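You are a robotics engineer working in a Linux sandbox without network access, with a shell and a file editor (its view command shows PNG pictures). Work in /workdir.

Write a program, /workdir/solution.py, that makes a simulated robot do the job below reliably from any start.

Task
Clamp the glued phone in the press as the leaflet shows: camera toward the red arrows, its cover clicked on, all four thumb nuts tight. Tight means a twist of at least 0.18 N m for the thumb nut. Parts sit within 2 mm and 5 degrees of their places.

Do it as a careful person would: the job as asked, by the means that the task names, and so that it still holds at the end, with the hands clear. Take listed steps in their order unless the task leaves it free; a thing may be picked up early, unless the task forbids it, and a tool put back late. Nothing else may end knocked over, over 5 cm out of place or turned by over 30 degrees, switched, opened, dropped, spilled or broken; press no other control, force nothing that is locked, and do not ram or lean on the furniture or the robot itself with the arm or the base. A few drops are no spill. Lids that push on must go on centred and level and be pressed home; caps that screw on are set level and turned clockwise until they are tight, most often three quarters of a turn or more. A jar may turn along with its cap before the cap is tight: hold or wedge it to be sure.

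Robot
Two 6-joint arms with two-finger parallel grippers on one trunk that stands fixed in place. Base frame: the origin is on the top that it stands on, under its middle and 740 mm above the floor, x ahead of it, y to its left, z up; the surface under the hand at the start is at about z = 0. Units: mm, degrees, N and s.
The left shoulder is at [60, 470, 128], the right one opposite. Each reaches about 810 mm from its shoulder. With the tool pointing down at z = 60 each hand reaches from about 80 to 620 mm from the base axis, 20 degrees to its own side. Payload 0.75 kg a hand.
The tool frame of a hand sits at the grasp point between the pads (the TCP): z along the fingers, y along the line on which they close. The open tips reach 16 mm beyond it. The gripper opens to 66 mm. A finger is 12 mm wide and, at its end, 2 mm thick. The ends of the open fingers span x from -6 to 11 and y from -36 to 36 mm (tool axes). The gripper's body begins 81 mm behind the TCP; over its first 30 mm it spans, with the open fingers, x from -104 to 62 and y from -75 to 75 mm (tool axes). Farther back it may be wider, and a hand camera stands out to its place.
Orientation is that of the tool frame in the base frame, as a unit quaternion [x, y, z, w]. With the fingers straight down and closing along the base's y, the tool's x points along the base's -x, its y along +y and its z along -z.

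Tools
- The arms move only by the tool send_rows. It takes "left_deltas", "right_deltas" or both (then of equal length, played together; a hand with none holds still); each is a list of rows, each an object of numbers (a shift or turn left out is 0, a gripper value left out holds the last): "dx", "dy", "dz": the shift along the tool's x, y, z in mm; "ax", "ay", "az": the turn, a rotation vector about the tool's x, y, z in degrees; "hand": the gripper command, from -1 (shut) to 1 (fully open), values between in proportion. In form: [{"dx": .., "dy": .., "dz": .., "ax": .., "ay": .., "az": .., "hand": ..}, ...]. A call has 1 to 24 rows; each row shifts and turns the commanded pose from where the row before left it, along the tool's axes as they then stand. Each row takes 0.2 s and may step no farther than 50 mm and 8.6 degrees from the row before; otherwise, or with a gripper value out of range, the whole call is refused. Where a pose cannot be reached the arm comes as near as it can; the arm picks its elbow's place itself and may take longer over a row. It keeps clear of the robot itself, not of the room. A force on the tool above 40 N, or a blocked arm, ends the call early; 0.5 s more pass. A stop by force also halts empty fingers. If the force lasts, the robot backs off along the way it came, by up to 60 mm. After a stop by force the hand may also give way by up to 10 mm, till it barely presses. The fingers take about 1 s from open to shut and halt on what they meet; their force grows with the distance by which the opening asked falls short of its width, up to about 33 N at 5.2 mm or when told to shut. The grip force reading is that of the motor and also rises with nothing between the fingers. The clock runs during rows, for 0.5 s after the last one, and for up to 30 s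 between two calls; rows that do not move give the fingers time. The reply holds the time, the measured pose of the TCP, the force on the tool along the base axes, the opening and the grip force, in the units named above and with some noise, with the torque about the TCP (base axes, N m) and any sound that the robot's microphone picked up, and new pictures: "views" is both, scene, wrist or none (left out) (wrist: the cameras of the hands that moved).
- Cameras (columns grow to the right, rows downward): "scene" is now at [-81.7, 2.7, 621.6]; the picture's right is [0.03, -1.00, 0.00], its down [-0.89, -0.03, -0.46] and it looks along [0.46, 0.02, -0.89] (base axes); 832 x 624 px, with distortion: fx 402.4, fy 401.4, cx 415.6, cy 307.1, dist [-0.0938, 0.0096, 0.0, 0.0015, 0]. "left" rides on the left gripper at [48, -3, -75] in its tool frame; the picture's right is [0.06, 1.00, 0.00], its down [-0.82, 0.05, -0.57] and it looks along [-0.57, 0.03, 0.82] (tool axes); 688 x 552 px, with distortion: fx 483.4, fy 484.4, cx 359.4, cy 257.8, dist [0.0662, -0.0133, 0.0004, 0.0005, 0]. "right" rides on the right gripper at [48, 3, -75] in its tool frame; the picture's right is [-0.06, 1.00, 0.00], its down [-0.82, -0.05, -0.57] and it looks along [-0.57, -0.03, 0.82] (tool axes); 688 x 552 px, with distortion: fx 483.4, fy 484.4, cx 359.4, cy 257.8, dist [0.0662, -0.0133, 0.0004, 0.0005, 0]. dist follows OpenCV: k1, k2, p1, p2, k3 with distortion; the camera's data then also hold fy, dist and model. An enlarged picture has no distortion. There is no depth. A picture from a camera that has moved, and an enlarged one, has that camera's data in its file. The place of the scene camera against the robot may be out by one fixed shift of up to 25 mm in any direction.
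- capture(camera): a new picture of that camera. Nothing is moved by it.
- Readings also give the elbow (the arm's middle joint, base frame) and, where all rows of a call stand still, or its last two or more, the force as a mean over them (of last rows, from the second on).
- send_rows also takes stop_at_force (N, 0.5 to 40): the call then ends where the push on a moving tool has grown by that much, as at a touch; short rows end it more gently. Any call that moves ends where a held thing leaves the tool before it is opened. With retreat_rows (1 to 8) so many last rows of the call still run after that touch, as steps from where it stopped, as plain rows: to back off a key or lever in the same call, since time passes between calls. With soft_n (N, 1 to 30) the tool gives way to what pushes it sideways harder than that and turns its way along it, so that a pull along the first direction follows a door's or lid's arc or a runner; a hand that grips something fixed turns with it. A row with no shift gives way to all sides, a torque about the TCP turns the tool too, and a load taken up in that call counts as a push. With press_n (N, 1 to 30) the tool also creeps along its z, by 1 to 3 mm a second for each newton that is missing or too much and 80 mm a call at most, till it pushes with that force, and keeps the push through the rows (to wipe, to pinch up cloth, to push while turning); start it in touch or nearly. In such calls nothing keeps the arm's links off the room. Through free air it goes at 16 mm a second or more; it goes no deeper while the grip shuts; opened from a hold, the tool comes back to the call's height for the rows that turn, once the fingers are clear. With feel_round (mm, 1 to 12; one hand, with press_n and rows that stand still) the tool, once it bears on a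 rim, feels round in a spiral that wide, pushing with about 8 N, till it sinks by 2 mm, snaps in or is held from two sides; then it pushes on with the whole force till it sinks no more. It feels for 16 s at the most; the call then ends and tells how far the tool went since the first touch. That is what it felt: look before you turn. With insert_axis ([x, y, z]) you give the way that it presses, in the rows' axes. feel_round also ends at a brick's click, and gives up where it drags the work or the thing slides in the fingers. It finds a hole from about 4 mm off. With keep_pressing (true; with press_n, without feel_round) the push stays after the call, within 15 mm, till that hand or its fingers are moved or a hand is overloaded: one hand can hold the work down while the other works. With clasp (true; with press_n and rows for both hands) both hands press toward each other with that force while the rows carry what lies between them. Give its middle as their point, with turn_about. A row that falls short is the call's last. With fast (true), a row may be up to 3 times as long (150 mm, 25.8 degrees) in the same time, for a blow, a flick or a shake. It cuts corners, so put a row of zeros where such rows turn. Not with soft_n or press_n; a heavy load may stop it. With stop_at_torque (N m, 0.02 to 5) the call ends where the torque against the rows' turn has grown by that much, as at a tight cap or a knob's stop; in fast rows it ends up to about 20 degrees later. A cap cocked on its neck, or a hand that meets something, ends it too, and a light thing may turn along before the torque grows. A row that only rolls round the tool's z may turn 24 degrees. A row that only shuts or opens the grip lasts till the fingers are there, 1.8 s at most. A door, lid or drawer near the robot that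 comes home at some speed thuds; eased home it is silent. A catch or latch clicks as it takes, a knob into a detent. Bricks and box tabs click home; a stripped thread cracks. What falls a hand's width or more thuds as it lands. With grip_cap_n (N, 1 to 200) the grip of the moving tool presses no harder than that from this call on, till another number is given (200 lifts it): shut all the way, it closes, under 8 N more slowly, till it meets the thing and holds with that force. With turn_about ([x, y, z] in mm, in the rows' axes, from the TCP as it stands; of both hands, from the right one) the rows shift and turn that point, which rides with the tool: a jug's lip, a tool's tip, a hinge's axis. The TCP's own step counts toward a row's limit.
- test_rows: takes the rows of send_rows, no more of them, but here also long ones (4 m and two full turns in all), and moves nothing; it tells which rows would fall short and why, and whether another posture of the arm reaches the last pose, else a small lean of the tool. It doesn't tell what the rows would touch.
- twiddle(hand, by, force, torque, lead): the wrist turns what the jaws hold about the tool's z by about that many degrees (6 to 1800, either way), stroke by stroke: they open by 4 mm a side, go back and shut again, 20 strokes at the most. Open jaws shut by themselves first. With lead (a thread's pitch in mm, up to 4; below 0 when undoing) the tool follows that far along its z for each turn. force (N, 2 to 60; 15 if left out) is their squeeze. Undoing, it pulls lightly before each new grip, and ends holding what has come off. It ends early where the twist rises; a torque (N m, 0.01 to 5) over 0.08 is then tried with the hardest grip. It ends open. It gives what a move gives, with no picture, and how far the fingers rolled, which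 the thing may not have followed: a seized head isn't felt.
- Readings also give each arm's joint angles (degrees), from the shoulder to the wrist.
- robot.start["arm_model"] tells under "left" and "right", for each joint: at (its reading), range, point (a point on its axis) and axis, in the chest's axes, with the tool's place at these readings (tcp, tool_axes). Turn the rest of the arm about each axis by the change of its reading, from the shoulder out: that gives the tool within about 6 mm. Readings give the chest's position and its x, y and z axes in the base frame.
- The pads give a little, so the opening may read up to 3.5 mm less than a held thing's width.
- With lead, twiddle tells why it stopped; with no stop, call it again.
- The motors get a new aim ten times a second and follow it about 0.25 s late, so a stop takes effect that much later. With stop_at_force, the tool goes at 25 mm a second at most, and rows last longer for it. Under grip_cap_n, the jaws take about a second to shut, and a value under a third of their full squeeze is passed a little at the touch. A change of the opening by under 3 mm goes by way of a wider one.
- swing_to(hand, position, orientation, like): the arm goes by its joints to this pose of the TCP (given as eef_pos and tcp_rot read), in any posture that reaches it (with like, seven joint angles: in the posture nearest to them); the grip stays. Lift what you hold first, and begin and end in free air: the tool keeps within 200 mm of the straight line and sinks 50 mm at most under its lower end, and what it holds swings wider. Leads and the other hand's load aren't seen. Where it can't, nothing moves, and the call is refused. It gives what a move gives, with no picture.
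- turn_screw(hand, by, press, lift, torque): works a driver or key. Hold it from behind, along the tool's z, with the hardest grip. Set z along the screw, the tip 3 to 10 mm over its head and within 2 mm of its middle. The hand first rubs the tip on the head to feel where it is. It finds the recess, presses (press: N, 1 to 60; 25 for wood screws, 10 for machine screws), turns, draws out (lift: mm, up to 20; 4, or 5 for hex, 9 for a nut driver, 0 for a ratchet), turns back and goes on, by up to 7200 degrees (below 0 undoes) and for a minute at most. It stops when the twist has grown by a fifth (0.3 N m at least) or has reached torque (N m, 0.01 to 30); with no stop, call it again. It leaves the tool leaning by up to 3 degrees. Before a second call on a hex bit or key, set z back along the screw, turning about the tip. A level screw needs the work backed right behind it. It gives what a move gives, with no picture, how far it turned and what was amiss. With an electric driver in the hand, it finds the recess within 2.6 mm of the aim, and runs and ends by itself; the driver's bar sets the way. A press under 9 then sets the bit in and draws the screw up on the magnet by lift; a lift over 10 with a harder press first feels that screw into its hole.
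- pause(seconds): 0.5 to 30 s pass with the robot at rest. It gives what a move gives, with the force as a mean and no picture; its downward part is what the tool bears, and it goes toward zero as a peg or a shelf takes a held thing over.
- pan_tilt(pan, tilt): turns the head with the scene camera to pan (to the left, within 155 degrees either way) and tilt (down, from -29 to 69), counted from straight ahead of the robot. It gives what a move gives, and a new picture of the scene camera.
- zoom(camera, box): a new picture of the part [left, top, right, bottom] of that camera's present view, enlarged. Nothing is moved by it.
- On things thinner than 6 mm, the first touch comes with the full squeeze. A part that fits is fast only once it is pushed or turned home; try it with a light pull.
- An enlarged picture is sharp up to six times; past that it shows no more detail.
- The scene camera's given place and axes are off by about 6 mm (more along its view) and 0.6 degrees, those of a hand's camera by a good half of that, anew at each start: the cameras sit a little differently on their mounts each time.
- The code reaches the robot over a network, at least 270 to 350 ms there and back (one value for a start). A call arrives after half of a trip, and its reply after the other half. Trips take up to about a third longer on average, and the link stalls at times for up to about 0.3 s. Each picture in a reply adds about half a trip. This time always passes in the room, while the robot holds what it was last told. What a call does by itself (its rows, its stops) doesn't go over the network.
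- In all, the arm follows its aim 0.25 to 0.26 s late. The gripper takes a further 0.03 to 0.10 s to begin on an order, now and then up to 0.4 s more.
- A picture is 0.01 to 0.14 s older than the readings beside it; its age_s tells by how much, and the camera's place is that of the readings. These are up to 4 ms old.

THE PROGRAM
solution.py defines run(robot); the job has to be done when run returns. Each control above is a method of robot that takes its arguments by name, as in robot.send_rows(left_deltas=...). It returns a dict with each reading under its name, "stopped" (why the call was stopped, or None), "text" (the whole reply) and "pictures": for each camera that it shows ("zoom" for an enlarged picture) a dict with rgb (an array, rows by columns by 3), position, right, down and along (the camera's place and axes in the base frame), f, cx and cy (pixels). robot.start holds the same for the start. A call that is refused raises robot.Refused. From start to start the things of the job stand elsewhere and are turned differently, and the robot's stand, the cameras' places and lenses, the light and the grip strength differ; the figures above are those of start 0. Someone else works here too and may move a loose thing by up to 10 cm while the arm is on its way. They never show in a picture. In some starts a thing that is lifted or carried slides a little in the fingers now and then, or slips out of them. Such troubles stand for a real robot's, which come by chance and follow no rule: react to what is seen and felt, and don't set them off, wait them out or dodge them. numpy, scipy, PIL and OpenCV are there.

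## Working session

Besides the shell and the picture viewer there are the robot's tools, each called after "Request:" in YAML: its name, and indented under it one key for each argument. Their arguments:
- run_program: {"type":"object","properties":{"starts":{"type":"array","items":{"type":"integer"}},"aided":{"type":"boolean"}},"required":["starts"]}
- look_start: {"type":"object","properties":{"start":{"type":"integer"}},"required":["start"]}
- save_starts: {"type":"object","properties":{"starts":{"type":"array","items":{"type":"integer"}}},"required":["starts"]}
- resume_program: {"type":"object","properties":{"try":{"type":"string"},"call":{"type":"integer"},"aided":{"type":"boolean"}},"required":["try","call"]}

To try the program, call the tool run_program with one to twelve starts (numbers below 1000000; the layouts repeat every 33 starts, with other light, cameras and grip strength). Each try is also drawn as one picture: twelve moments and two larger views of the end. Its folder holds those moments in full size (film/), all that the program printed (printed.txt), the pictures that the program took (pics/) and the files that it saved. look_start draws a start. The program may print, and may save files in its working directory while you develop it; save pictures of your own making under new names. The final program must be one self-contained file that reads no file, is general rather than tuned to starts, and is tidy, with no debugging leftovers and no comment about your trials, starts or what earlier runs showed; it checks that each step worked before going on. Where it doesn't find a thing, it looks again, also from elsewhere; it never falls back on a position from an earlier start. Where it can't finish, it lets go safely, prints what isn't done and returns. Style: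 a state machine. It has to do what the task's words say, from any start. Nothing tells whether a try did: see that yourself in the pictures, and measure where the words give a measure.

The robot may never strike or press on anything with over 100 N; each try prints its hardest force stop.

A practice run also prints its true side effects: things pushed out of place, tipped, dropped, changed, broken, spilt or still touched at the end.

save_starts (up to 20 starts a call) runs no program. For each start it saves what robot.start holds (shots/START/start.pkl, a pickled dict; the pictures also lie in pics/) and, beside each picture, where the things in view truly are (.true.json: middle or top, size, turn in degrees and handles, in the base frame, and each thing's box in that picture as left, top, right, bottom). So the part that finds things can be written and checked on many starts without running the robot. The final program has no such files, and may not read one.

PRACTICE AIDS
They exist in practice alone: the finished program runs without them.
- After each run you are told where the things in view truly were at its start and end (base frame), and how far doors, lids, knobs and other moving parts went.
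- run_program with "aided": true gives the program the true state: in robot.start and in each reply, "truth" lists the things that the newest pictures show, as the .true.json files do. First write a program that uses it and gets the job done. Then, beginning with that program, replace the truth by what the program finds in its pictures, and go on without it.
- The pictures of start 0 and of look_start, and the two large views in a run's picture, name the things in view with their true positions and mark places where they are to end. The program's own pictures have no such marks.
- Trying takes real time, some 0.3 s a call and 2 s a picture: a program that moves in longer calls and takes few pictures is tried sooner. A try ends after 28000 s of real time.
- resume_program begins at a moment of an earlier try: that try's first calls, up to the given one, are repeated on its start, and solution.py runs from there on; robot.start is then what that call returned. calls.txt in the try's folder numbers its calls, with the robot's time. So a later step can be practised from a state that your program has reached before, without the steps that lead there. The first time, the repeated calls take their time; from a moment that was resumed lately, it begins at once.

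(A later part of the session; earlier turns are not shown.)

View /workdir/tmp/a.png

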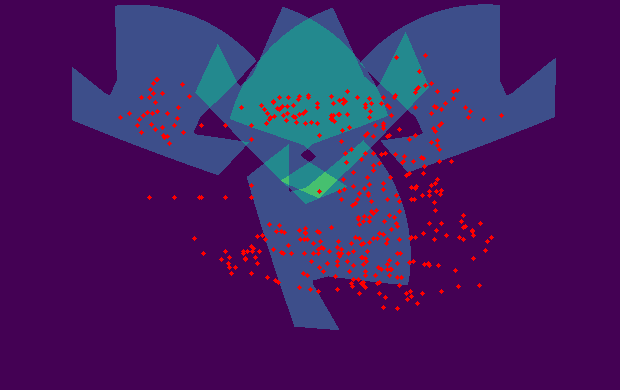

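```bash
cd /workdir && wc -l dev/src/*.py && cat dev/src/70_job.py
```

```text
   11 dev/src/00_head.py
   90 dev/src/10_geometry.py
  249 dev/src/20_vision.py
  138 dev/src/30_models.py
  338 dev/src/40_arm.py
   75 dev/src/50_calib.py
  352 dev/src/55_bench.py
  190 dev/src/60_plan.py
  449 dev/src/70_job.py
 1892 total
# ---------------------------------------------------------------------------
# The job
# ---------------------------------------------------------------------------

HOVER = 15.0
PATIENCE = 45
AIMING_OFFSETS = [(0, 0), (0, 0), (0, 1.3), (0, -1.3), (1.3, 0), (-1.3, 0)]
SEARCH_POINTS = [(440, 300), (420, 60), (240, 200), (90, 150), (180, 0), (90, -150), (240, -260), (420, -60), (440, -300)]
FIRM_GRIP = 200
PACE, STOP = 13.2, 0.08
STROKE = -160.0, 130.0
PITCH = 1.0
# Twists as the wrist reads them, with up to 0.14 of its own friction: of a nut that has come down,
# of one that is tight enough, and the one aimed at.
SNUG, TIGHT, FIRM_TWIST = 0.15, 0.35, 0.42


def parking(arm):
    return shift(330, arm.sign * 310, 290) @ DOWN


class Job:
    """A state machine: each state is a method that does one step and returns the next state."""

    def __init__(self, robot):
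        self.rig = Rig(robot)
        self.bench = None
        self.steps = leaflet_steps()
        self.cover_seat, self.pad_seat = self.steps[2][0], self.steps[3][0]
        self.clicked, self.tight = False, set()
        self.move = self.held = None
        self.setbacks = self.corrections = 0

    def run(self, state):
        """Go from state to state, and give up when too many of them have brought no progress."""
        least, stalled = np.inf, 0
        while state is not None:
            if len(self.left_to_do()) < least:
                least, stalled, self.setbacks = len(self.left_to_do()), 0, 0
            stalled += 1
            try:
                state = self.give_up() if stalled == PATIENCE else state()
            except Setback as setback:
                print(f"Setback in {state.__name__}: {setback}.")
                self.setbacks += 1
                state = self.recover

    def left_to_do(self):
        seated = {} if self.bench is None else self.bench.seated
        left = [f"{seat.kind.name} not in place" for step in self.steps for seat in step if seat not in seated]
        return left + ["cover not clicked on"] * (not self.clicked) + ["nut not tight"] * (len(STUDS) - len(self.tight))

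    def open_seats(self):
        """The empty seats of the first step that is not complete, from left to right."""
        for step in self.steps:
            seats = [seat for seat in step if seat not in self.bench.seated]
            if seats:
                return sorted(seats, key=lambda seat: -carry(self.bench.press, seat.pose[:3, 3])[1].round(-1))
        return []

    def choose(self, overview):
        """Plan the move of a part that this overview shows to the next open seat; tells whether there is one."""
        bench, seats = self.bench, self.open_seats()
        kind = seats[0].kind
        found = bench.candidates(kind, overview)
        found[:len(seats)] = sorted(found[:len(seats)], key=lambda pose: -pose[1, 3])
        found.sort(key=lambda pose: sum(np.linalg.norm((pose - failed)[:2, 3]) < 15 for failed in bench.failures) // 2)
        for rough in found + [bench.press @ seats[0].pose] * (not kind.round):
            pose = bench.examine(kind, rough, overview)
            if pose is not None and not (kind is NUT and bench.on_stud(pose)):
                self.move = plan(bench, pose, seats[0])
                if self.move is not None:
                    return True
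        return False

    # -- Moving about ---------------------------------------------------------

    def travel(self, arm, goal, **options):
        """Up, across and down to the goal, wide of the robot's post and of the arm's own shoulder."""
        if arm.adrift:
            arm.go(raised(arm.tool), pace=20)
            arm.take_bearings()
        ends = raised(arm.tool), raised(goal)
        line = np.linspace(ends[0][:2, 3], ends[1][:2, 3], 12)
        goals = [ends[0]] if ends[0][2, 3] > arm.tool[2, 3] + 5 else []
        for middle, too_near, wide in ((arm.shoulder[:2], 310, 335), (np.zeros(2), 170, 220)):
            distances = np.linalg.norm(line - middle, axis=1)
            nearest = distances.argmin()
            if distances[nearest] < too_near and 0 < nearest < 11:
                point = middle + (line[nearest] - middle) * wide / distances[nearest]
                goals.append(shift(*point, TRAVEL_HEIGHT + 20) @ DOWN)
        goals += [ends[1]] if ends[1][2, 3] > goal[2, 3] + 5 else []
        arm.go(*goals, goal, **options)

    def park(self, but=None):
        for arm in self.rig.arms:
            if arm is not but and (arm.adrift or np.linalg.norm(difference(parking(arm), arm.tool)[:3]) > 30):
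                self.travel(arm, parking(arm))

    # -- Working with a part --------------------------------------------------

    def grips(self):
        """Whether the fingers stand as far apart as the part is wide."""
        return -6 < self.move.arm.opening - self.move.kind.width < 1.5

    def take_hold(self):
        """Look at the part from close by, and close the fingers on it."""
        move = self.move
        arm, kind = move.arm, move.kind
        self.park(but=arm)
        self.travel(arm, move.source @ move.grasp @ shift(z=-LOOK_BACK), opening=open_width(kind))
        free = 5 if tilt(move.source) else 0.5
        blockers = [arm.fingers] + self.bench.blockers(move.source)
        height = 0.25 if kind is NUT and free < 1 else 2 if kind.round else 5
        view = arm.look()
        pose, share = best_fit(view, kind.shape, move.source, [4, 4, height, free, free, 3], blockers, 8)
        if share < (0.55 if kind.round else 0.75) or kind is NUT and right_way_round(view, kind, pose, blockers) is not pose:
            raise Setback(f"the {kind.name} does not lie as it was seen")
        pick = pose @ move.grasp
        over = pick @ shift(z=-(kind.height - kind.grip + 5))
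        arm.go(over, pace=20)
        arm.settle(over, TIP, 1.2, 3, 4, 4)
        if tilt(pick) > 20:
            arm.go(pick, pace=6, learn=False)
        for _ in range(3):
            miss = arm.miss(pick, TIP)
            if miss[2] < -0.9 or np.hypot(*miss[:2]) > 1.2:
                arm.edge(pick, TIP, learn=False)
        arm.set_opening(0, grip_cap_n=FIRM_GRIP)
        if not self.grips():
            raise Setback(f"the fingers did not close on the {kind.name}")
        self.held = inverse(arm.tool) @ pose
        self.held[1, 3] = 0

    def let_go(self):
        arm = self.move.arm
        self.held = None
        arm.set_opening(max(open_width(self.move.kind), arm.opening))
        arm.go(arm.tool @ shift(z=-20), pace=10, learn=False)

    def put_down(self):
        """Put the held part on the move's target, and let go."""
        arm, target = self.move.arm, self.move.target
        self.travel(arm, self.holding_at(target, HOVER + 5)[0])
        self.look_in_hand(arm.look())
        arm.go(self.holding_at(target, 4)[0], pace=10)
        arm.go(self.holding_at(target, -1)[0], pace=4, learn=False)
        self.let_go()

    def free_hand(self):
        """Put back what is still held, unless the press holds it too, or back away with open fingers."""
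        move = self.move
        if self.held is not None and self.grips() and not move.captive:
            if move.seat is not None:
                move.target, move.seat = way_back(self.bench, move), None
            self.put_down()
        elif move is not None and move.arm.tool[2, 3] < TRAVEL_HEIGHT + 60:
            self.let_go()
        self.held = None

    def look_in_hand(self, view):
        """Measure how the part lies in the fingers, also if it has slid; tells whether it was made out."""
        arm, kind = self.move.arm, self.move.kind
        pose, view.pose = view.pose, arm.mount
        fingers = [(fingers_shape(arm.opening), np.eye(4))]
        spread = [3, 0.7, 0.5, 0.2, 0.2, 0.2] if kind is NUT else [3, 0.7, 2, 1, 2, 1.5]
        held, share = best_fit(view, kind.shape, self.held, spread, fingers)
        for pitch in (0, 12, -12) if share < 0.8 else ():
            slid, its_share = best_fit(view, kind.shape, self.held @ turn(y=pitch), [8, 0.7, 6, 1, 8, 2], fingers, 12)
            if its_share > share + 0.12:
                held, share = slid, its_share
        view.pose = pose
        if share < (0.5 if kind.round else 0.7) or not self.grips():
            return False
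        self.held = held
        return True

    def sight_press(self, view, blockers):
        """The press's pose as a hand's camera sees it."""
        spread = [0.5, 0.5, 0.2, 0.05, 0.05, 0.1]
        press, share = fit(view, PRESS, self.bench.press, spread, blockers + self.bench.contents(), slack=2)
        if share < 0.5:
            raise Setback("the hand's camera does not make out the press")
        return press

    def sight_seat(self):
        """The held part's pose when seated, from a picture that shows both it and the press."""
        arm, kind = self.move.arm, self.move.kind
        view = arm.look()
        if not self.look_in_hand(view):
            raise Setback(f"the {kind.name} is not in the fingers as it should be")
        press = self.sight_press(view, [arm.fingers, (kind.shape, arm.tool @ self.held)])
        target = press @ inverse(self.bench.press) @ self.move.target
        return shift(*target[:3, 3]) @ turn(z=heading(arm.tool @ self.held)) if kind.round else target

    def look_closely(self):
        """Bring the hand's camera over the move's seat; returns the pose of the part that sits there."""
        move = self.move
        arm, seat = move.arm, move.seat
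        self.travel(arm, move.target @ move.grasp @ shift(z=-LOOK_BACK - seat.entry), opening=open_width(move.kind))
        overview = Overview(arm)
        press = self.sight_press(overview.view, [arm.fingers])
        if not self.bench.inspect(seat, overview, overview.view, press, [arm.fingers]):
            raise Setback(f"the {move.kind.name} does not sit in its place")
        return press @ self.bench.seated[seat]

    def holding_at(self, target, height):
        """The tool's pose that holds the part so high over the target, and the part's underside in the tool's frame."""
        return shift(z=height) @ target @ inverse(self.held), carry(self.held, [0, 0, -self.move.kind.top])

    def aim(self):
        """Bring the held part to just above its seat; returns its pose when seated."""
        arm, kind, entry = self.move.arm, self.move.kind, self.move.seat.entry
        for _ in range(5):
            target = self.sight_seat()
            miss = difference(shift(z=entry + HOVER) @ target, arm.tool @ self.held)
            if np.hypot(*miss[:2]) < 3.2 and np.abs(miss[3:]).max() < 1.5:
                return target
            arm.go(self.holding_at(target, entry + HOVER)[0], pace=10)
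        raise Setback(f"the {kind.name} does not come to rest over its place")

    def lower(self, target, height):
        """Lower the held part to this height over its seat, with a wiggle where it catches; tells if it got there."""
        arm = self.move.arm
        goal, bottom = self.holding_at(target, height - 1)
        for wiggle in (0, 0, 1.2, 2.2):
            arm.edge(goal, bottom, wiggle=wiggle, learn=False)
            if arm.miss(goal, bottom)[2] > -2:
                return True
        return False

    def sits(self):
        """Whether the hand's camera shows the held part down in its seat."""
        arm, kind, seat = self.move.arm, self.move.kind, self.move.seat
        target = self.sight_seat()
        errors = carry(arm.tool @ self.held, kind.corners) - carry(target, kind.corners)
        proud = errors[:, 2].mean() if kind.round else errors[:, 2].max()
        return np.hypot(*errors.mean(0)[:2]) < seat.play and proud < seat.rest + seat.proud

    def straddle(self, nut):
        """Wind the open hand back and centre it on the nut, the tips below the nut but clear of the bar."""
        arm, axis = self.move.arm, TIP * UP
        arm.roll_to(STROKE[0], open_width(NUT))
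        tips = np.r_[nut[:2], (nut[2] + self.move.target[2, 3]) / 2 - NUT.top - 3]
        goal = shift(*tips) @ turn(z=heading(arm.tool @ DOWN)) @ DOWN @ shift(*-axis)
        for _ in range(3):
            if not -8 < arm.miss(goal, axis)[2] < 2.5:
                arm.go(shift(z=5) @ goal, pace=15)
            arm.settle(goal, axis, 1.2, 10, 2.5, 5)
            if np.abs(arm.miss(goal, axis)[:3]).max() < 2.5:
                return
        raise Setback("the hand does not come to rest at the nut")

    def draw_up(self):
        """Turn the nut on by small steps, as long as the grip holds; returns the greatest twist that lasted."""
        arm = self.move.arm
        arm.set_opening(0, grip_cap_n=FIRM_GRIP)
        start, twists = arm.tool, [0, 0]
        while len(twists) < 20 and twists[-1] < FIRM_TWIST and twists[-1] > max(twists) - 0.12:
            twist = arm.roll_to(arm.rolled + 2.5)
            if np.hypot(*arm.miss(start, TIP * UP)[:2]) > 1.5 or not self.grips():
                break
            twists.append(twist)
        return max(np.convolve(twists, np.ones(3) / 3).max(), twists[-1] * (twists[-1] >= FIRM_TWIST))

    def screw_down(self, nut):
        """Run the nut at this place down, stroke by stroke, and draw it up with a fresh grip."""
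        arm, twist = self.move.arm, SNUG * (nut[2] < self.move.target[2, 3] + 2.5)
        for _ in range(16):
            self.straddle(nut)
            if twist >= SNUG:
                twist = self.draw_up()
                if twist >= TIGHT:
                    return
            else:
                twist = arm.roll_to(STROKE[1], 0, PACE, grip_cap_n=FIRM_GRIP, stop_at_torque=STOP)
                twist = max(twist, SNUG * (arm.rolled < STROKE[1] - 3))
            nut = np.r_[nut[:2], max(self.move.target[2, 3], nut[2] - PITCH * (arm.rolled - STROKE[0]) / 360)]
        raise Setback("the nut does not come tight")

    # -- States ---------------------------------------------------------------

    def calibrate(self):
        """Find the press, and make both arms and the scene camera agree on where it is."""
        rig = self.rig
        self.park()
        rig.aim_head((0, 12, -12)[self.setbacks % 3], 62)
        rough = fit(rig.scene, PRESS, find_press(rig.scene), [10, 10, 10, 1, 1, 5], search=8, slack=6)[0]
        view = rig.look(carry(rough, box(-90, 90, -75, 75, 0, STUD_HEIGHT)))
        seen, share = fit(view, PRESS, rough, [10, 10, 10, 1, 1, 2], slack=3)
        if share < 0.6:
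            raise Setback("the press is not to be seen")
        rig.white = rig.white * colour_cast(view, seen)
        calibration = Calibration(rig, shift(*seen[:2, 3], PLATE_TOP) @ turn(z=heading(seen)))
        for arm in rig.arms:
            calibration.calibrate(arm)
            self.park()
        rig.scene.pose = calibration.press @ inverse(seen) @ rig.scene.pose
        self.bench = Bench(rig, calibration.press)
        return self.survey

    def survey(self):
        """Look over the bench with the scene camera, and decide what comes next."""
        bench = self.bench
        self.park()
        view = bench.look_at_press(self.open_seats())
        if self.move is not None and self.setbacks:
            for seat in self.open_seats():
                bench.inspect(seat, bench.overview, view, bench.press)
        self.move = None
        if self.cover_seat in bench.seated and not self.clicked:
            return self.click
        if self.pad_seat in bench.seated and self.corrections < 4 and bench.strayed(self.pad_seat, view):
            return self.straighten
        if not self.open_seats():
            return self.tighten if len(self.tight) < len(STUDS) else self.finish
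        bench.survey()
        return self.fetch if self.setbacks % 3 < 2 and self.choose(bench.overview) else self.search

    def search(self):
        """Look for the next part with the hands' cameras: where it seems to lie, at the press, then all over."""
        bench, kind = self.bench, self.open_seats()[0].kind
        points = [pose[:3, 3] for pose in bench.candidates(kind, bench.overview)[:2] + [bench.press]]
        for point in points + [np.array([x, y, 0.0]) for x, y in SEARCH_POINTS]:
            arm = self.rig.nearest_arm(point)
            pose = arm.looking_at(point, 0, 0, 0, 200)
            if pose is not None and pose[0, 3] > 30 and np.hypot(*pose[:2, 3]) > 150 and abs(pose[1, 3]) < 400:
                self.park(but=arm)
                self.travel(arm, pose, opening=FULL_OPENING)
                if self.choose(Overview(arm)):
                    return self.fetch
        raise Setback(f"no {kind.name} that can be taken is to be seen")

    def fetch(self):
        """Take the part and lift it."""
        bench, move = self.bench, self.move
        self.take_hold()
        if move.kind is COVER:
            self.rig.sounds.clear()
        underside = carry(move.source, move.kind.corners * [1, 1, 0] - [0, 0, move.kind.top])
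        if move.kind.riser and (underside[:, 2] - bench.ground[cells_of(underside)]).min() > move.kind.riser / 2:
            bench.risers.append(underside)
        move.arm.go(shift(z=15) @ move.arm.tool, pace=10)
        return self.set_down if move.seat is None else self.insert

    def set_down(self):
        """Put the part on a free spot, from where it is taken anew."""
        self.put_down()
        return self.survey

    def insert(self):
        """Lower the part into its seat; where it catches, lift it and try a little to one side."""
        move = self.move
        arm, kind, seat = move.arm, move.kind, move.seat
        self.travel(arm, self.holding_at(move.target, seat.entry + HOVER)[0])
        for offset in AIMING_OFFSETS:
            target = shift(*offset) @ self.aim()
            arm.settle(*self.holding_at(target, seat.entry + 6), 0.7, 5 if kind.round else 0.35, 3, 5)
            if kind in (COVER, ORANGE_PAD):
                return self.lay_on
            move.captive = kind is NUT
            heights = sorted({max(seat.entry - 6, seat.rest), seat.rest}, reverse=True)
            if (all(self.lower(target, height) for height in heights) and kind.round) or self.sits():
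                self.let_go()
                return self.check
            move.captive = False
            arm.go(shift(z=10) @ arm.tool, self.holding_at(target, seat.entry + HOVER)[0], pace=10, learn=False)
        raise Setback(f"the {kind.name} does not go into its place")

    def lay_on(self):
        """Lay the part on the phone, where no guide centres it; the cover drops in from just over the phone's rim."""
        target = self.sight_seat()
        height = 1.2 - carry(inverse(self.held), TIP)[2] if self.move.kind is COVER else 0.3
        self.move.arm.settle(*self.holding_at(target, height), 0.4, 0.25 if self.move.kind is COVER else 0.6, 2, 12)
        self.let_go()
        return self.check

    def check(self):
        """See that the part that was let go sits in its seat: with the scene camera, or else from close by."""
        bench = self.bench
        self.park()
        view = bench.look_at_press(self.open_seats())
        if not bench.inspect(self.move.seat, bench.overview, view, bench.press):
            self.look_closely()
        bench.undisturbed = None
        return self.survey

    def click(self):
        """Press on the cover with shut fingers, in its middle and then toward its ends, till it snaps home."""
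        arm = self.rig.nearest_arm(self.bench.press[:3, 3])
        for along, depth in ((0, 8), (40, 14), (-40, 14), (0, 25)):
            touch = self.bench.press @ shift(along, 0, 14) @ DOWN @ shift(*-TIP)
            self.travel(arm, shift(z=10) @ touch, opening=2)
            arm.edge(shift(z=-depth) @ touch, TIP, learn=False)
            arm.go(shift(z=20) @ touch, pace=10, learn=False)
            if any("snap" in sound or "click" in sound for sound in self.rig.sounds):
                self.clicked = True
                return self.survey
        del self.bench.seated[self.cover_seat]
        raise Setback("the cover does not click")

    def straighten(self):
        """Slide the orange pad, which nothing holds sideways, back to its place."""
        self.corrections += 1
        move = self.move = move_in_place(self.bench, self.pad_seat)
        self.take_hold()
        target = move.arm.tool @ self.held @ inverse(self.bench.seated[move.seat]) @ move.seat.pose
        move.arm.settle(*self.holding_at(target, 0), 0.4, 0.6, 3, 4)
        self.let_go()
        return self.survey

    def tighten(self):
        """Tighten the next of the nuts, which are taken crosswise, and see that it has come down on its ring."""
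        seat = next(seat for seat in self.steps[-1] if seat not in self.tight)
        self.move = move_in_place(self.bench, seat)
        self.screw_down(self.look_closely()[:3, 3])
        self.let_go()
        if self.look_closely()[2, 3] > self.move.target[2, 3] + 3:
            raise Setback("the nut is stuck above its ring")
        self.tight.add(seat)
        return self.survey

    def recover(self):
        """Note the grasp that failed, get the hand free, and begin afresh with what is to be seen."""
        if self.move is not None:
            self.bench.failures.append((self.move.source if self.held is None else self.move.target) @ self.move.grasp)
        self.free_hand()
        return self.calibrate if self.bench is None else self.survey

    def give_up(self):
        """Let go safely and take the hands away."""
        for step in (self.free_hand, self.free_hand, self.park):
            try:
                step()
            except Setback as setback:
                print(f"Setback while giving up: {setback}.")
        return self.finish

    def finish(self):
        """Say how the job stands."""
        left = self.left_to_do()
        if self.bench is not None and self.pad_seat in self.bench.seated and self.bench.offset(self.pad_seat) > 2:
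            left.append("orange pad out of place")
        print(f"Not done: {', '.join(left)}." if left else "Done: the phone is clamped and all four nuts are tight.")


def run(robot):
    job = Job(robot)
    job.run(job.calibrate)
```

```bash
cd /workdir && cat dev/src/00_head.py dev/src/10_geometry.py dev/src/60_plan.py
```

```text
"""Clamp the glued phone in the press, step by step as the leaflet shows.

Units are mm, degrees, N and s; poses are 4 x 4 matrices in the base frame.
"""
from dataclasses import dataclass
from itertools import islice, product

import cv2
import numpy as np
from scipy.spatial import ConvexHull
from scipy.spatial.transform import Rotation
# ---------------------------------------------------------------------------
# Geometry
# ---------------------------------------------------------------------------

DOWN = np.diag([-1.0, 1.0, -1.0, 1.0])


def shift(x=0.0, y=0.0, z=0.0):
    pose = np.eye(4)
    pose[:3, 3] = x, y, z
    return pose


def turn(x=0.0, y=0.0, z=0.0):
    """The pose that turns by this rotation vector."""
    pose = np.eye(4)
    pose[:3, :3] = cv2.Rodrigues(np.radians([x, y, z], dtype=float))[0]
    return pose


def framed(axes, origin):
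    """The pose with these (nearly orthonormal) axes and this origin."""
    u, _, vt = np.linalg.svd(np.array(axes, float).T)
    pose = shift(*origin)
    pose[:3, :3] = u @ vt
    return pose


def inverse(pose):
    back = np.eye(4)
    back[:3, :3] = pose[:3, :3].T
    back[:3, 3] = -pose[:3, :3].T @ pose[:3, 3]
    return back


def carry(pose, points):
    return np.asarray(points, float) @ pose[:3, :3].T + pose[:3, 3]


def rotation_vector(matrix):
    return Rotation.from_matrix(matrix[:3, :3]).as_rotvec(degrees=True)


def difference(goal, pose):
    """The shift and the turn, along the base axes, that lead from pose to goal."""
    return np.r_[goal[:3, 3] - pose[:3, 3], rotation_vector(goal[:3, :3] @ pose[:3, :3].T)]


def nudged(pose, step):
    """The pose after a shift and a turn about its own origin, along the base axes."""
    moved = turn(*step[3:]) @ pose
    moved[:3, 3] = pose[:3, 3] + step[:3]
    return moved


def turning(axis, lever):
    """The shift and the turn that one degree about the axis gives at the end of this lever."""
    return np.r_[np.cross(axis, lever) * np.pi / 180, axis]


def heading(pose):
    return np.degrees(np.arctan2(pose[1, 0], pose[0, 0]))


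def tilt(pose):
    """How far the pose's z axis is from the vertical, either way up."""
    return np.degrees(np.arccos(min(1.0, abs(pose[2, 2]))))


def wrapped(angle, period=360.0):
    return (angle + period / 2) % period - period / 2


def box(x0, x1, y0, y1, z0, z1):
    return np.array([[x, y, z] for x in (x0, x1) for y in (y0, y1) for z in {z0, z1}], float)


def circle(radius, z, x=0.0, y=0.0, count=32):
    angles = np.arange(count) * 2 * np.pi / count
    return np.c_[x + radius * np.cos(angles), y + radius * np.sin(angles), np.full(count, float(z))]


def oblong(length, width, radius, z):
    """A level rectangle with rounded corners."""
    arcs = []
    for quarter, (sx, sy) in enumerate(((1, 1), (-1, 1), (-1, -1), (1, -1))):
        angles = np.radians(90 * quarter + np.linspace(0, 90, 6))
        arcs.append(np.c_[sx * (length / 2 - radius) + radius * np.cos(angles),
                          sy * (width / 2 - radius) + radius * np.sin(angles), np.full(6, float(z))])
    return np.vstack(arcs)
# ---------------------------------------------------------------------------
# Planning: which arm takes a part, how, and where it puts it
# ---------------------------------------------------------------------------

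TRAVEL_HEIGHT = 125.0
LOOK_BACK = 45.0
BETWEEN_ARMS = np.array([170.0, 0.0])
# How far into the ground the fingertips are sent to pinch up the cover where it lies flat.
PINCH = 4.0
LEANS = (0, 12, -12, 24, -24, 35, -35, 45, -45)


def raised(pose):
    return shift(z=max(0.0, TRAVEL_HEIGHT - pose[2, 3])) @ pose


def open_width(kind):
    return min(kind.width + 11, FULL_OPENING)


def grasp_of(kind, yaw, lean):
    """The tool's pose in a part's frame. With a lean of 90 or more it holds a round part that has fallen over."""
    height = kind.grip - kind.top + 5 * abs(np.sin(np.radians(lean))) * (kind is not SLEEVE)
    height, deeper = (0, 4.5) if abs(lean) >= 90 else (height, 0)
    return turn(z=yaw) @ shift(-kind.off_centre, 0, height) @ turn(y=lean) @ DOWN @ shift(*(deeper * UP - TIP))


def grasp_yaws(kind):
    return range(0, 360, 15 if kind.round else 180)


def seating_leans(kind):
    """How the hand may lean while it puts a part into the press."""
    return [lean for lean in LEANS if abs(lean) <= (35 if kind is BAR else 12)]


def roll_of(arm, tool):
    """How far the hand is turned from the way in which its arm points."""
    toward = tool[:2, 3] - arm.shoulder[:2]
    return abs(wrapped(heading(tool @ DOWN) - np.degrees(np.arctan2(toward[1], toward[0]))))


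@dataclass
class Move:
    """An arm takes a part from `source` to `target`, which is a seat's pose or a free spot.

    The grasp has this yaw and lean on the part. A `captive` part is held by the press and must not be lifted.
    """

    arm: Arm
    kind: Kind
    source: np.ndarray
    target: np.ndarray
    grasp: np.ndarray
    yaw: float
    lean: float = 0.0
    cost: float = 0.0
    seat: Seat = None
    captive: bool = False


class Room:
    """How much room the hand has round a part at one pose, where it lies or where it is to go."""

    def __init__(self, bench, kind, pose, lying_there):
        self.bench, self.kind, self.pose, self.lying_there = bench, kind, pose, lying_there
        heights = bench.obstacles(carry(pose, kind.corners) if lying_there else None).astype(np.float32)
        self.firm = widened(np.maximum(bench.fixed, bench.tall), 2)
        self.near, self.wide = widened(heights, 2), widened(heights, 8)
        self.fingers = finger_points(open_width(kind))
        self.known = {}

    def rate(self, arm, yaw, lean):
        """The cost of a grasp, its yaw, and the grasp as deep as there is room for; None if there is too little."""
        bench, kind = self.bench, self.kind
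        grasp = grasp_of(kind, yaw, lean)
        tool = shift(z=0 if self.lying_there else kind.drop) @ self.pose @ grasp
        if tool[2, 2] > -0.64:
            return None
        fingers, hand = carry(tool, self.fingers), carry(tool, HAND)
        sunk = (self.firm[cells_of(fingers)] - fingers[:, 2]).max()
        short = max(0.0, sunk + 0.5 - PINCH * (kind is COVER and self.lying_there))
        if short > 0.6 * (kind.height - kind.grip) or (hand[:, 2] - self.wide[cells_of(hand)]).min() < 4:
            return None
        stretch = np.linalg.norm(carry(raised(tool), WRIST) - arm.shoulder)
        cost = short + 0.004 * roll_of(arm, tool) + 0.02 * tilt(tool) + 0.02 * max(0.0, stretch - 540)
        cost += 3 * sum((np.abs(difference(tool, failed)) < [6] * 3 + [20] * 3).all() for failed in bench.failures)
        for heights, weight in ((self.near, 0.3), (self.wide, 0.04)):
            cost += weight * max(0.0, (heights[cells_of(fingers)] - fingers[:, 2] - short).max())
        if not self.lying_there:
            cost += 0.015 * np.clip(carry(inverse(tool), bench.press[:3, 3])[0] + 30, 0, 90)
        return cost, yaw, grasp @ shift(z=-short)

    def reachable(self, arm, grasp):
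        tool = self.pose @ grasp
        above = raised(tool @ shift(z=-LOOK_BACK * self.lying_there))
        return all(arm.workable(arm.angles_for(pose)) for pose in (above, raised(tool), tool))

    def stances(self, arm, lean):
        """The best workable grasp with this lean as (cost, yaw, grasp); both of them if the part's ends differ."""
        if (arm, lean) not in self.known:
            rated = sorted(filter(None, (self.rate(arm, yaw, lean) for yaw in grasp_yaws(self.kind))))
            workable = (stance for stance in rated if self.reachable(arm, stance[2]))
            self.known[arm, lean] = list(islice(workable, 2 if self.kind.token else 1))
        return self.known[arm, lean]


def best_move(arms, start, end, leans):
    """The cheapest way to take a part from one room to another in one go; None if there is none."""
    best, kind = None, start.kind
    for lean, arm in product(leans, arms):
        if best is not None and best.cost < 0.1 * abs(lean):
            break
        for cost, yaw, grasp in start.stances(arm, lean):
            for more, end_yaw, _ in end.stances(arm, lean):
                total = cost + more + 0.06 * abs(lean)
                if (yaw == end_yaw or not kind.token) and (best is None or total < best.cost):
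                    best = Move(arm, kind, start.pose, end.pose @ turn(z=end_yaw - yaw), grasp, yaw, lean, total)
    return best


def free_spots(bench, kind, near):
    """Poses at which a part can be put down on clear, level ground, the nearest first."""
    heights = bench.obstacles()
    taken = (heights > bench.ground) | (bench.ground > MAT_TOP) | ~bench.plain
    steps = cv2.morphologyEx(bench.ground, cv2.MORPH_GRADIENT, np.ones((3, 3))) > 0
    room, level = (cv2.distanceTransform((~mask).astype(np.uint8), cv2.DIST_L2, 5) * CELL for mask in (taken, steps))
    spots = []
    for yaw in [0] if kind.round else range(0, 180, 30):
        spine = carry(turn(z=yaw), np.linspace(-1, 1, 7)[:, None] * [(kind.length - kind.width) / 2, 0, 0])[:, :2]
        middles = MAP_POINTS[::5, ::5].reshape(-1, 2)
        cells = cells_of(middles[:, None] + spine)
        spare = np.minimum(room[cells].min(1) - 16, level[cells].min(1) - 8) - kind.width / 2
        costs = np.linalg.norm(middles - near, axis=1) - 4 * np.minimum(spare, 12)
        spots += [(cost, yaw, middle) for cost, middle in zip(costs[spare > 0], middles[spare > 0])]
    given = []
    for _, yaw, middle in sorted(spots, key=lambda spot: spot[0]):
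        if all(yaw != other_yaw or np.linalg.norm(middle - other) > 30 for other_yaw, other in given):
            given.append((yaw, middle))
            yield shift(*middle, bench.ground[cells_of(middle)] + kind.top) @ turn(z=yaw)


def plan(bench, pose, seat):
    """The next move that brings the part at this pose to the seat, or to a spot from which it can get there."""
    kind, arms = seat.kind, bench.rig.arms
    on_side = kind.round and tilt(pose) > 60
    start = Room(bench, kind, pose, True)
    end = Room(bench, kind, bench.press @ seat.pose, False)
    if not kind.round or (tilt(pose) < 5 and pose[2, 2] > 0):
        move = best_move(arms, start, end, seating_leans(kind))
        if move is not None and (move.cost < 7 or not kind.round):
            move.seat = seat
            return move
    starts = [start, Room(bench, kind, pose @ turn(x=180), True)] if on_side and kind is not NUT else [start]
    spots = list(islice(free_spots(bench, kind, BETWEEN_ARMS), 12))
    for spot in spots:
        moves = list(filter(None, (best_move(arms, way, Room(bench, kind, spot, False), LEANS) for way in starts)))
        if moves and best_move(arms, Room(bench, kind, spot, True), end, seating_leans(kind)) is not None:
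            return min(moves, key=lambda move: move.cost)
    return lay_on_side(bench, start, spots) if on_side or pose[2, 2] < 0 else None


def lay_on_side(bench, start, spots):
    """A move that lays a fallen round part on its side, where a leaning hand can take it to stand it up."""
    kind, arms = start.kind, bench.rig.arms
    for spot, bearing in product(spots, (90, -90, 45, -45, 135, -135, 0, 180)):
        laid = shift(z=kind.width / 2 - kind.top) @ spot @ turn(z=bearing) @ turn(y=90)
        there = Room(bench, kind, laid, True)
        if any(stance[0] < 5 for arm, lean in product(arms, (45, -45)) for stance in there.stances(arm, lean)):
            move = best_move(arms, start, Room(bench, kind, laid, False), (90, -90, 135, -135))
            if move is not None:
                return move
    return None


def way_back(bench, move):
    """Where the held part can be put down again: where it lay, or a free spot if that was on the press."""
    if np.linalg.norm((move.source - bench.press)[:2, 3]) < 110:
        for spot in islice(free_spots(bench, move.kind, move.source[:2, 3]), 12):
            for _, yaw, _ in Room(bench, move.kind, spot, False).stances(move.arm, move.lean):
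                return spot @ turn(z=yaw - move.yaw)
    return move.source


def move_in_place(bench, seat):
    """A move by which the nearest arm takes hold of a seated part."""
    kind, source, target = seat.kind, bench.press @ bench.seated[seat], bench.press @ seat.pose
    arm = bench.rig.nearest_arm(target[:3, 3])
    yaw = min(grasp_yaws(kind), key=lambda yaw: roll_of(arm, target @ grasp_of(kind, yaw, 0)))
    return Move(arm, kind, source, target, grasp_of(kind, yaw, 0), yaw, seat=seat, captive=True)
```

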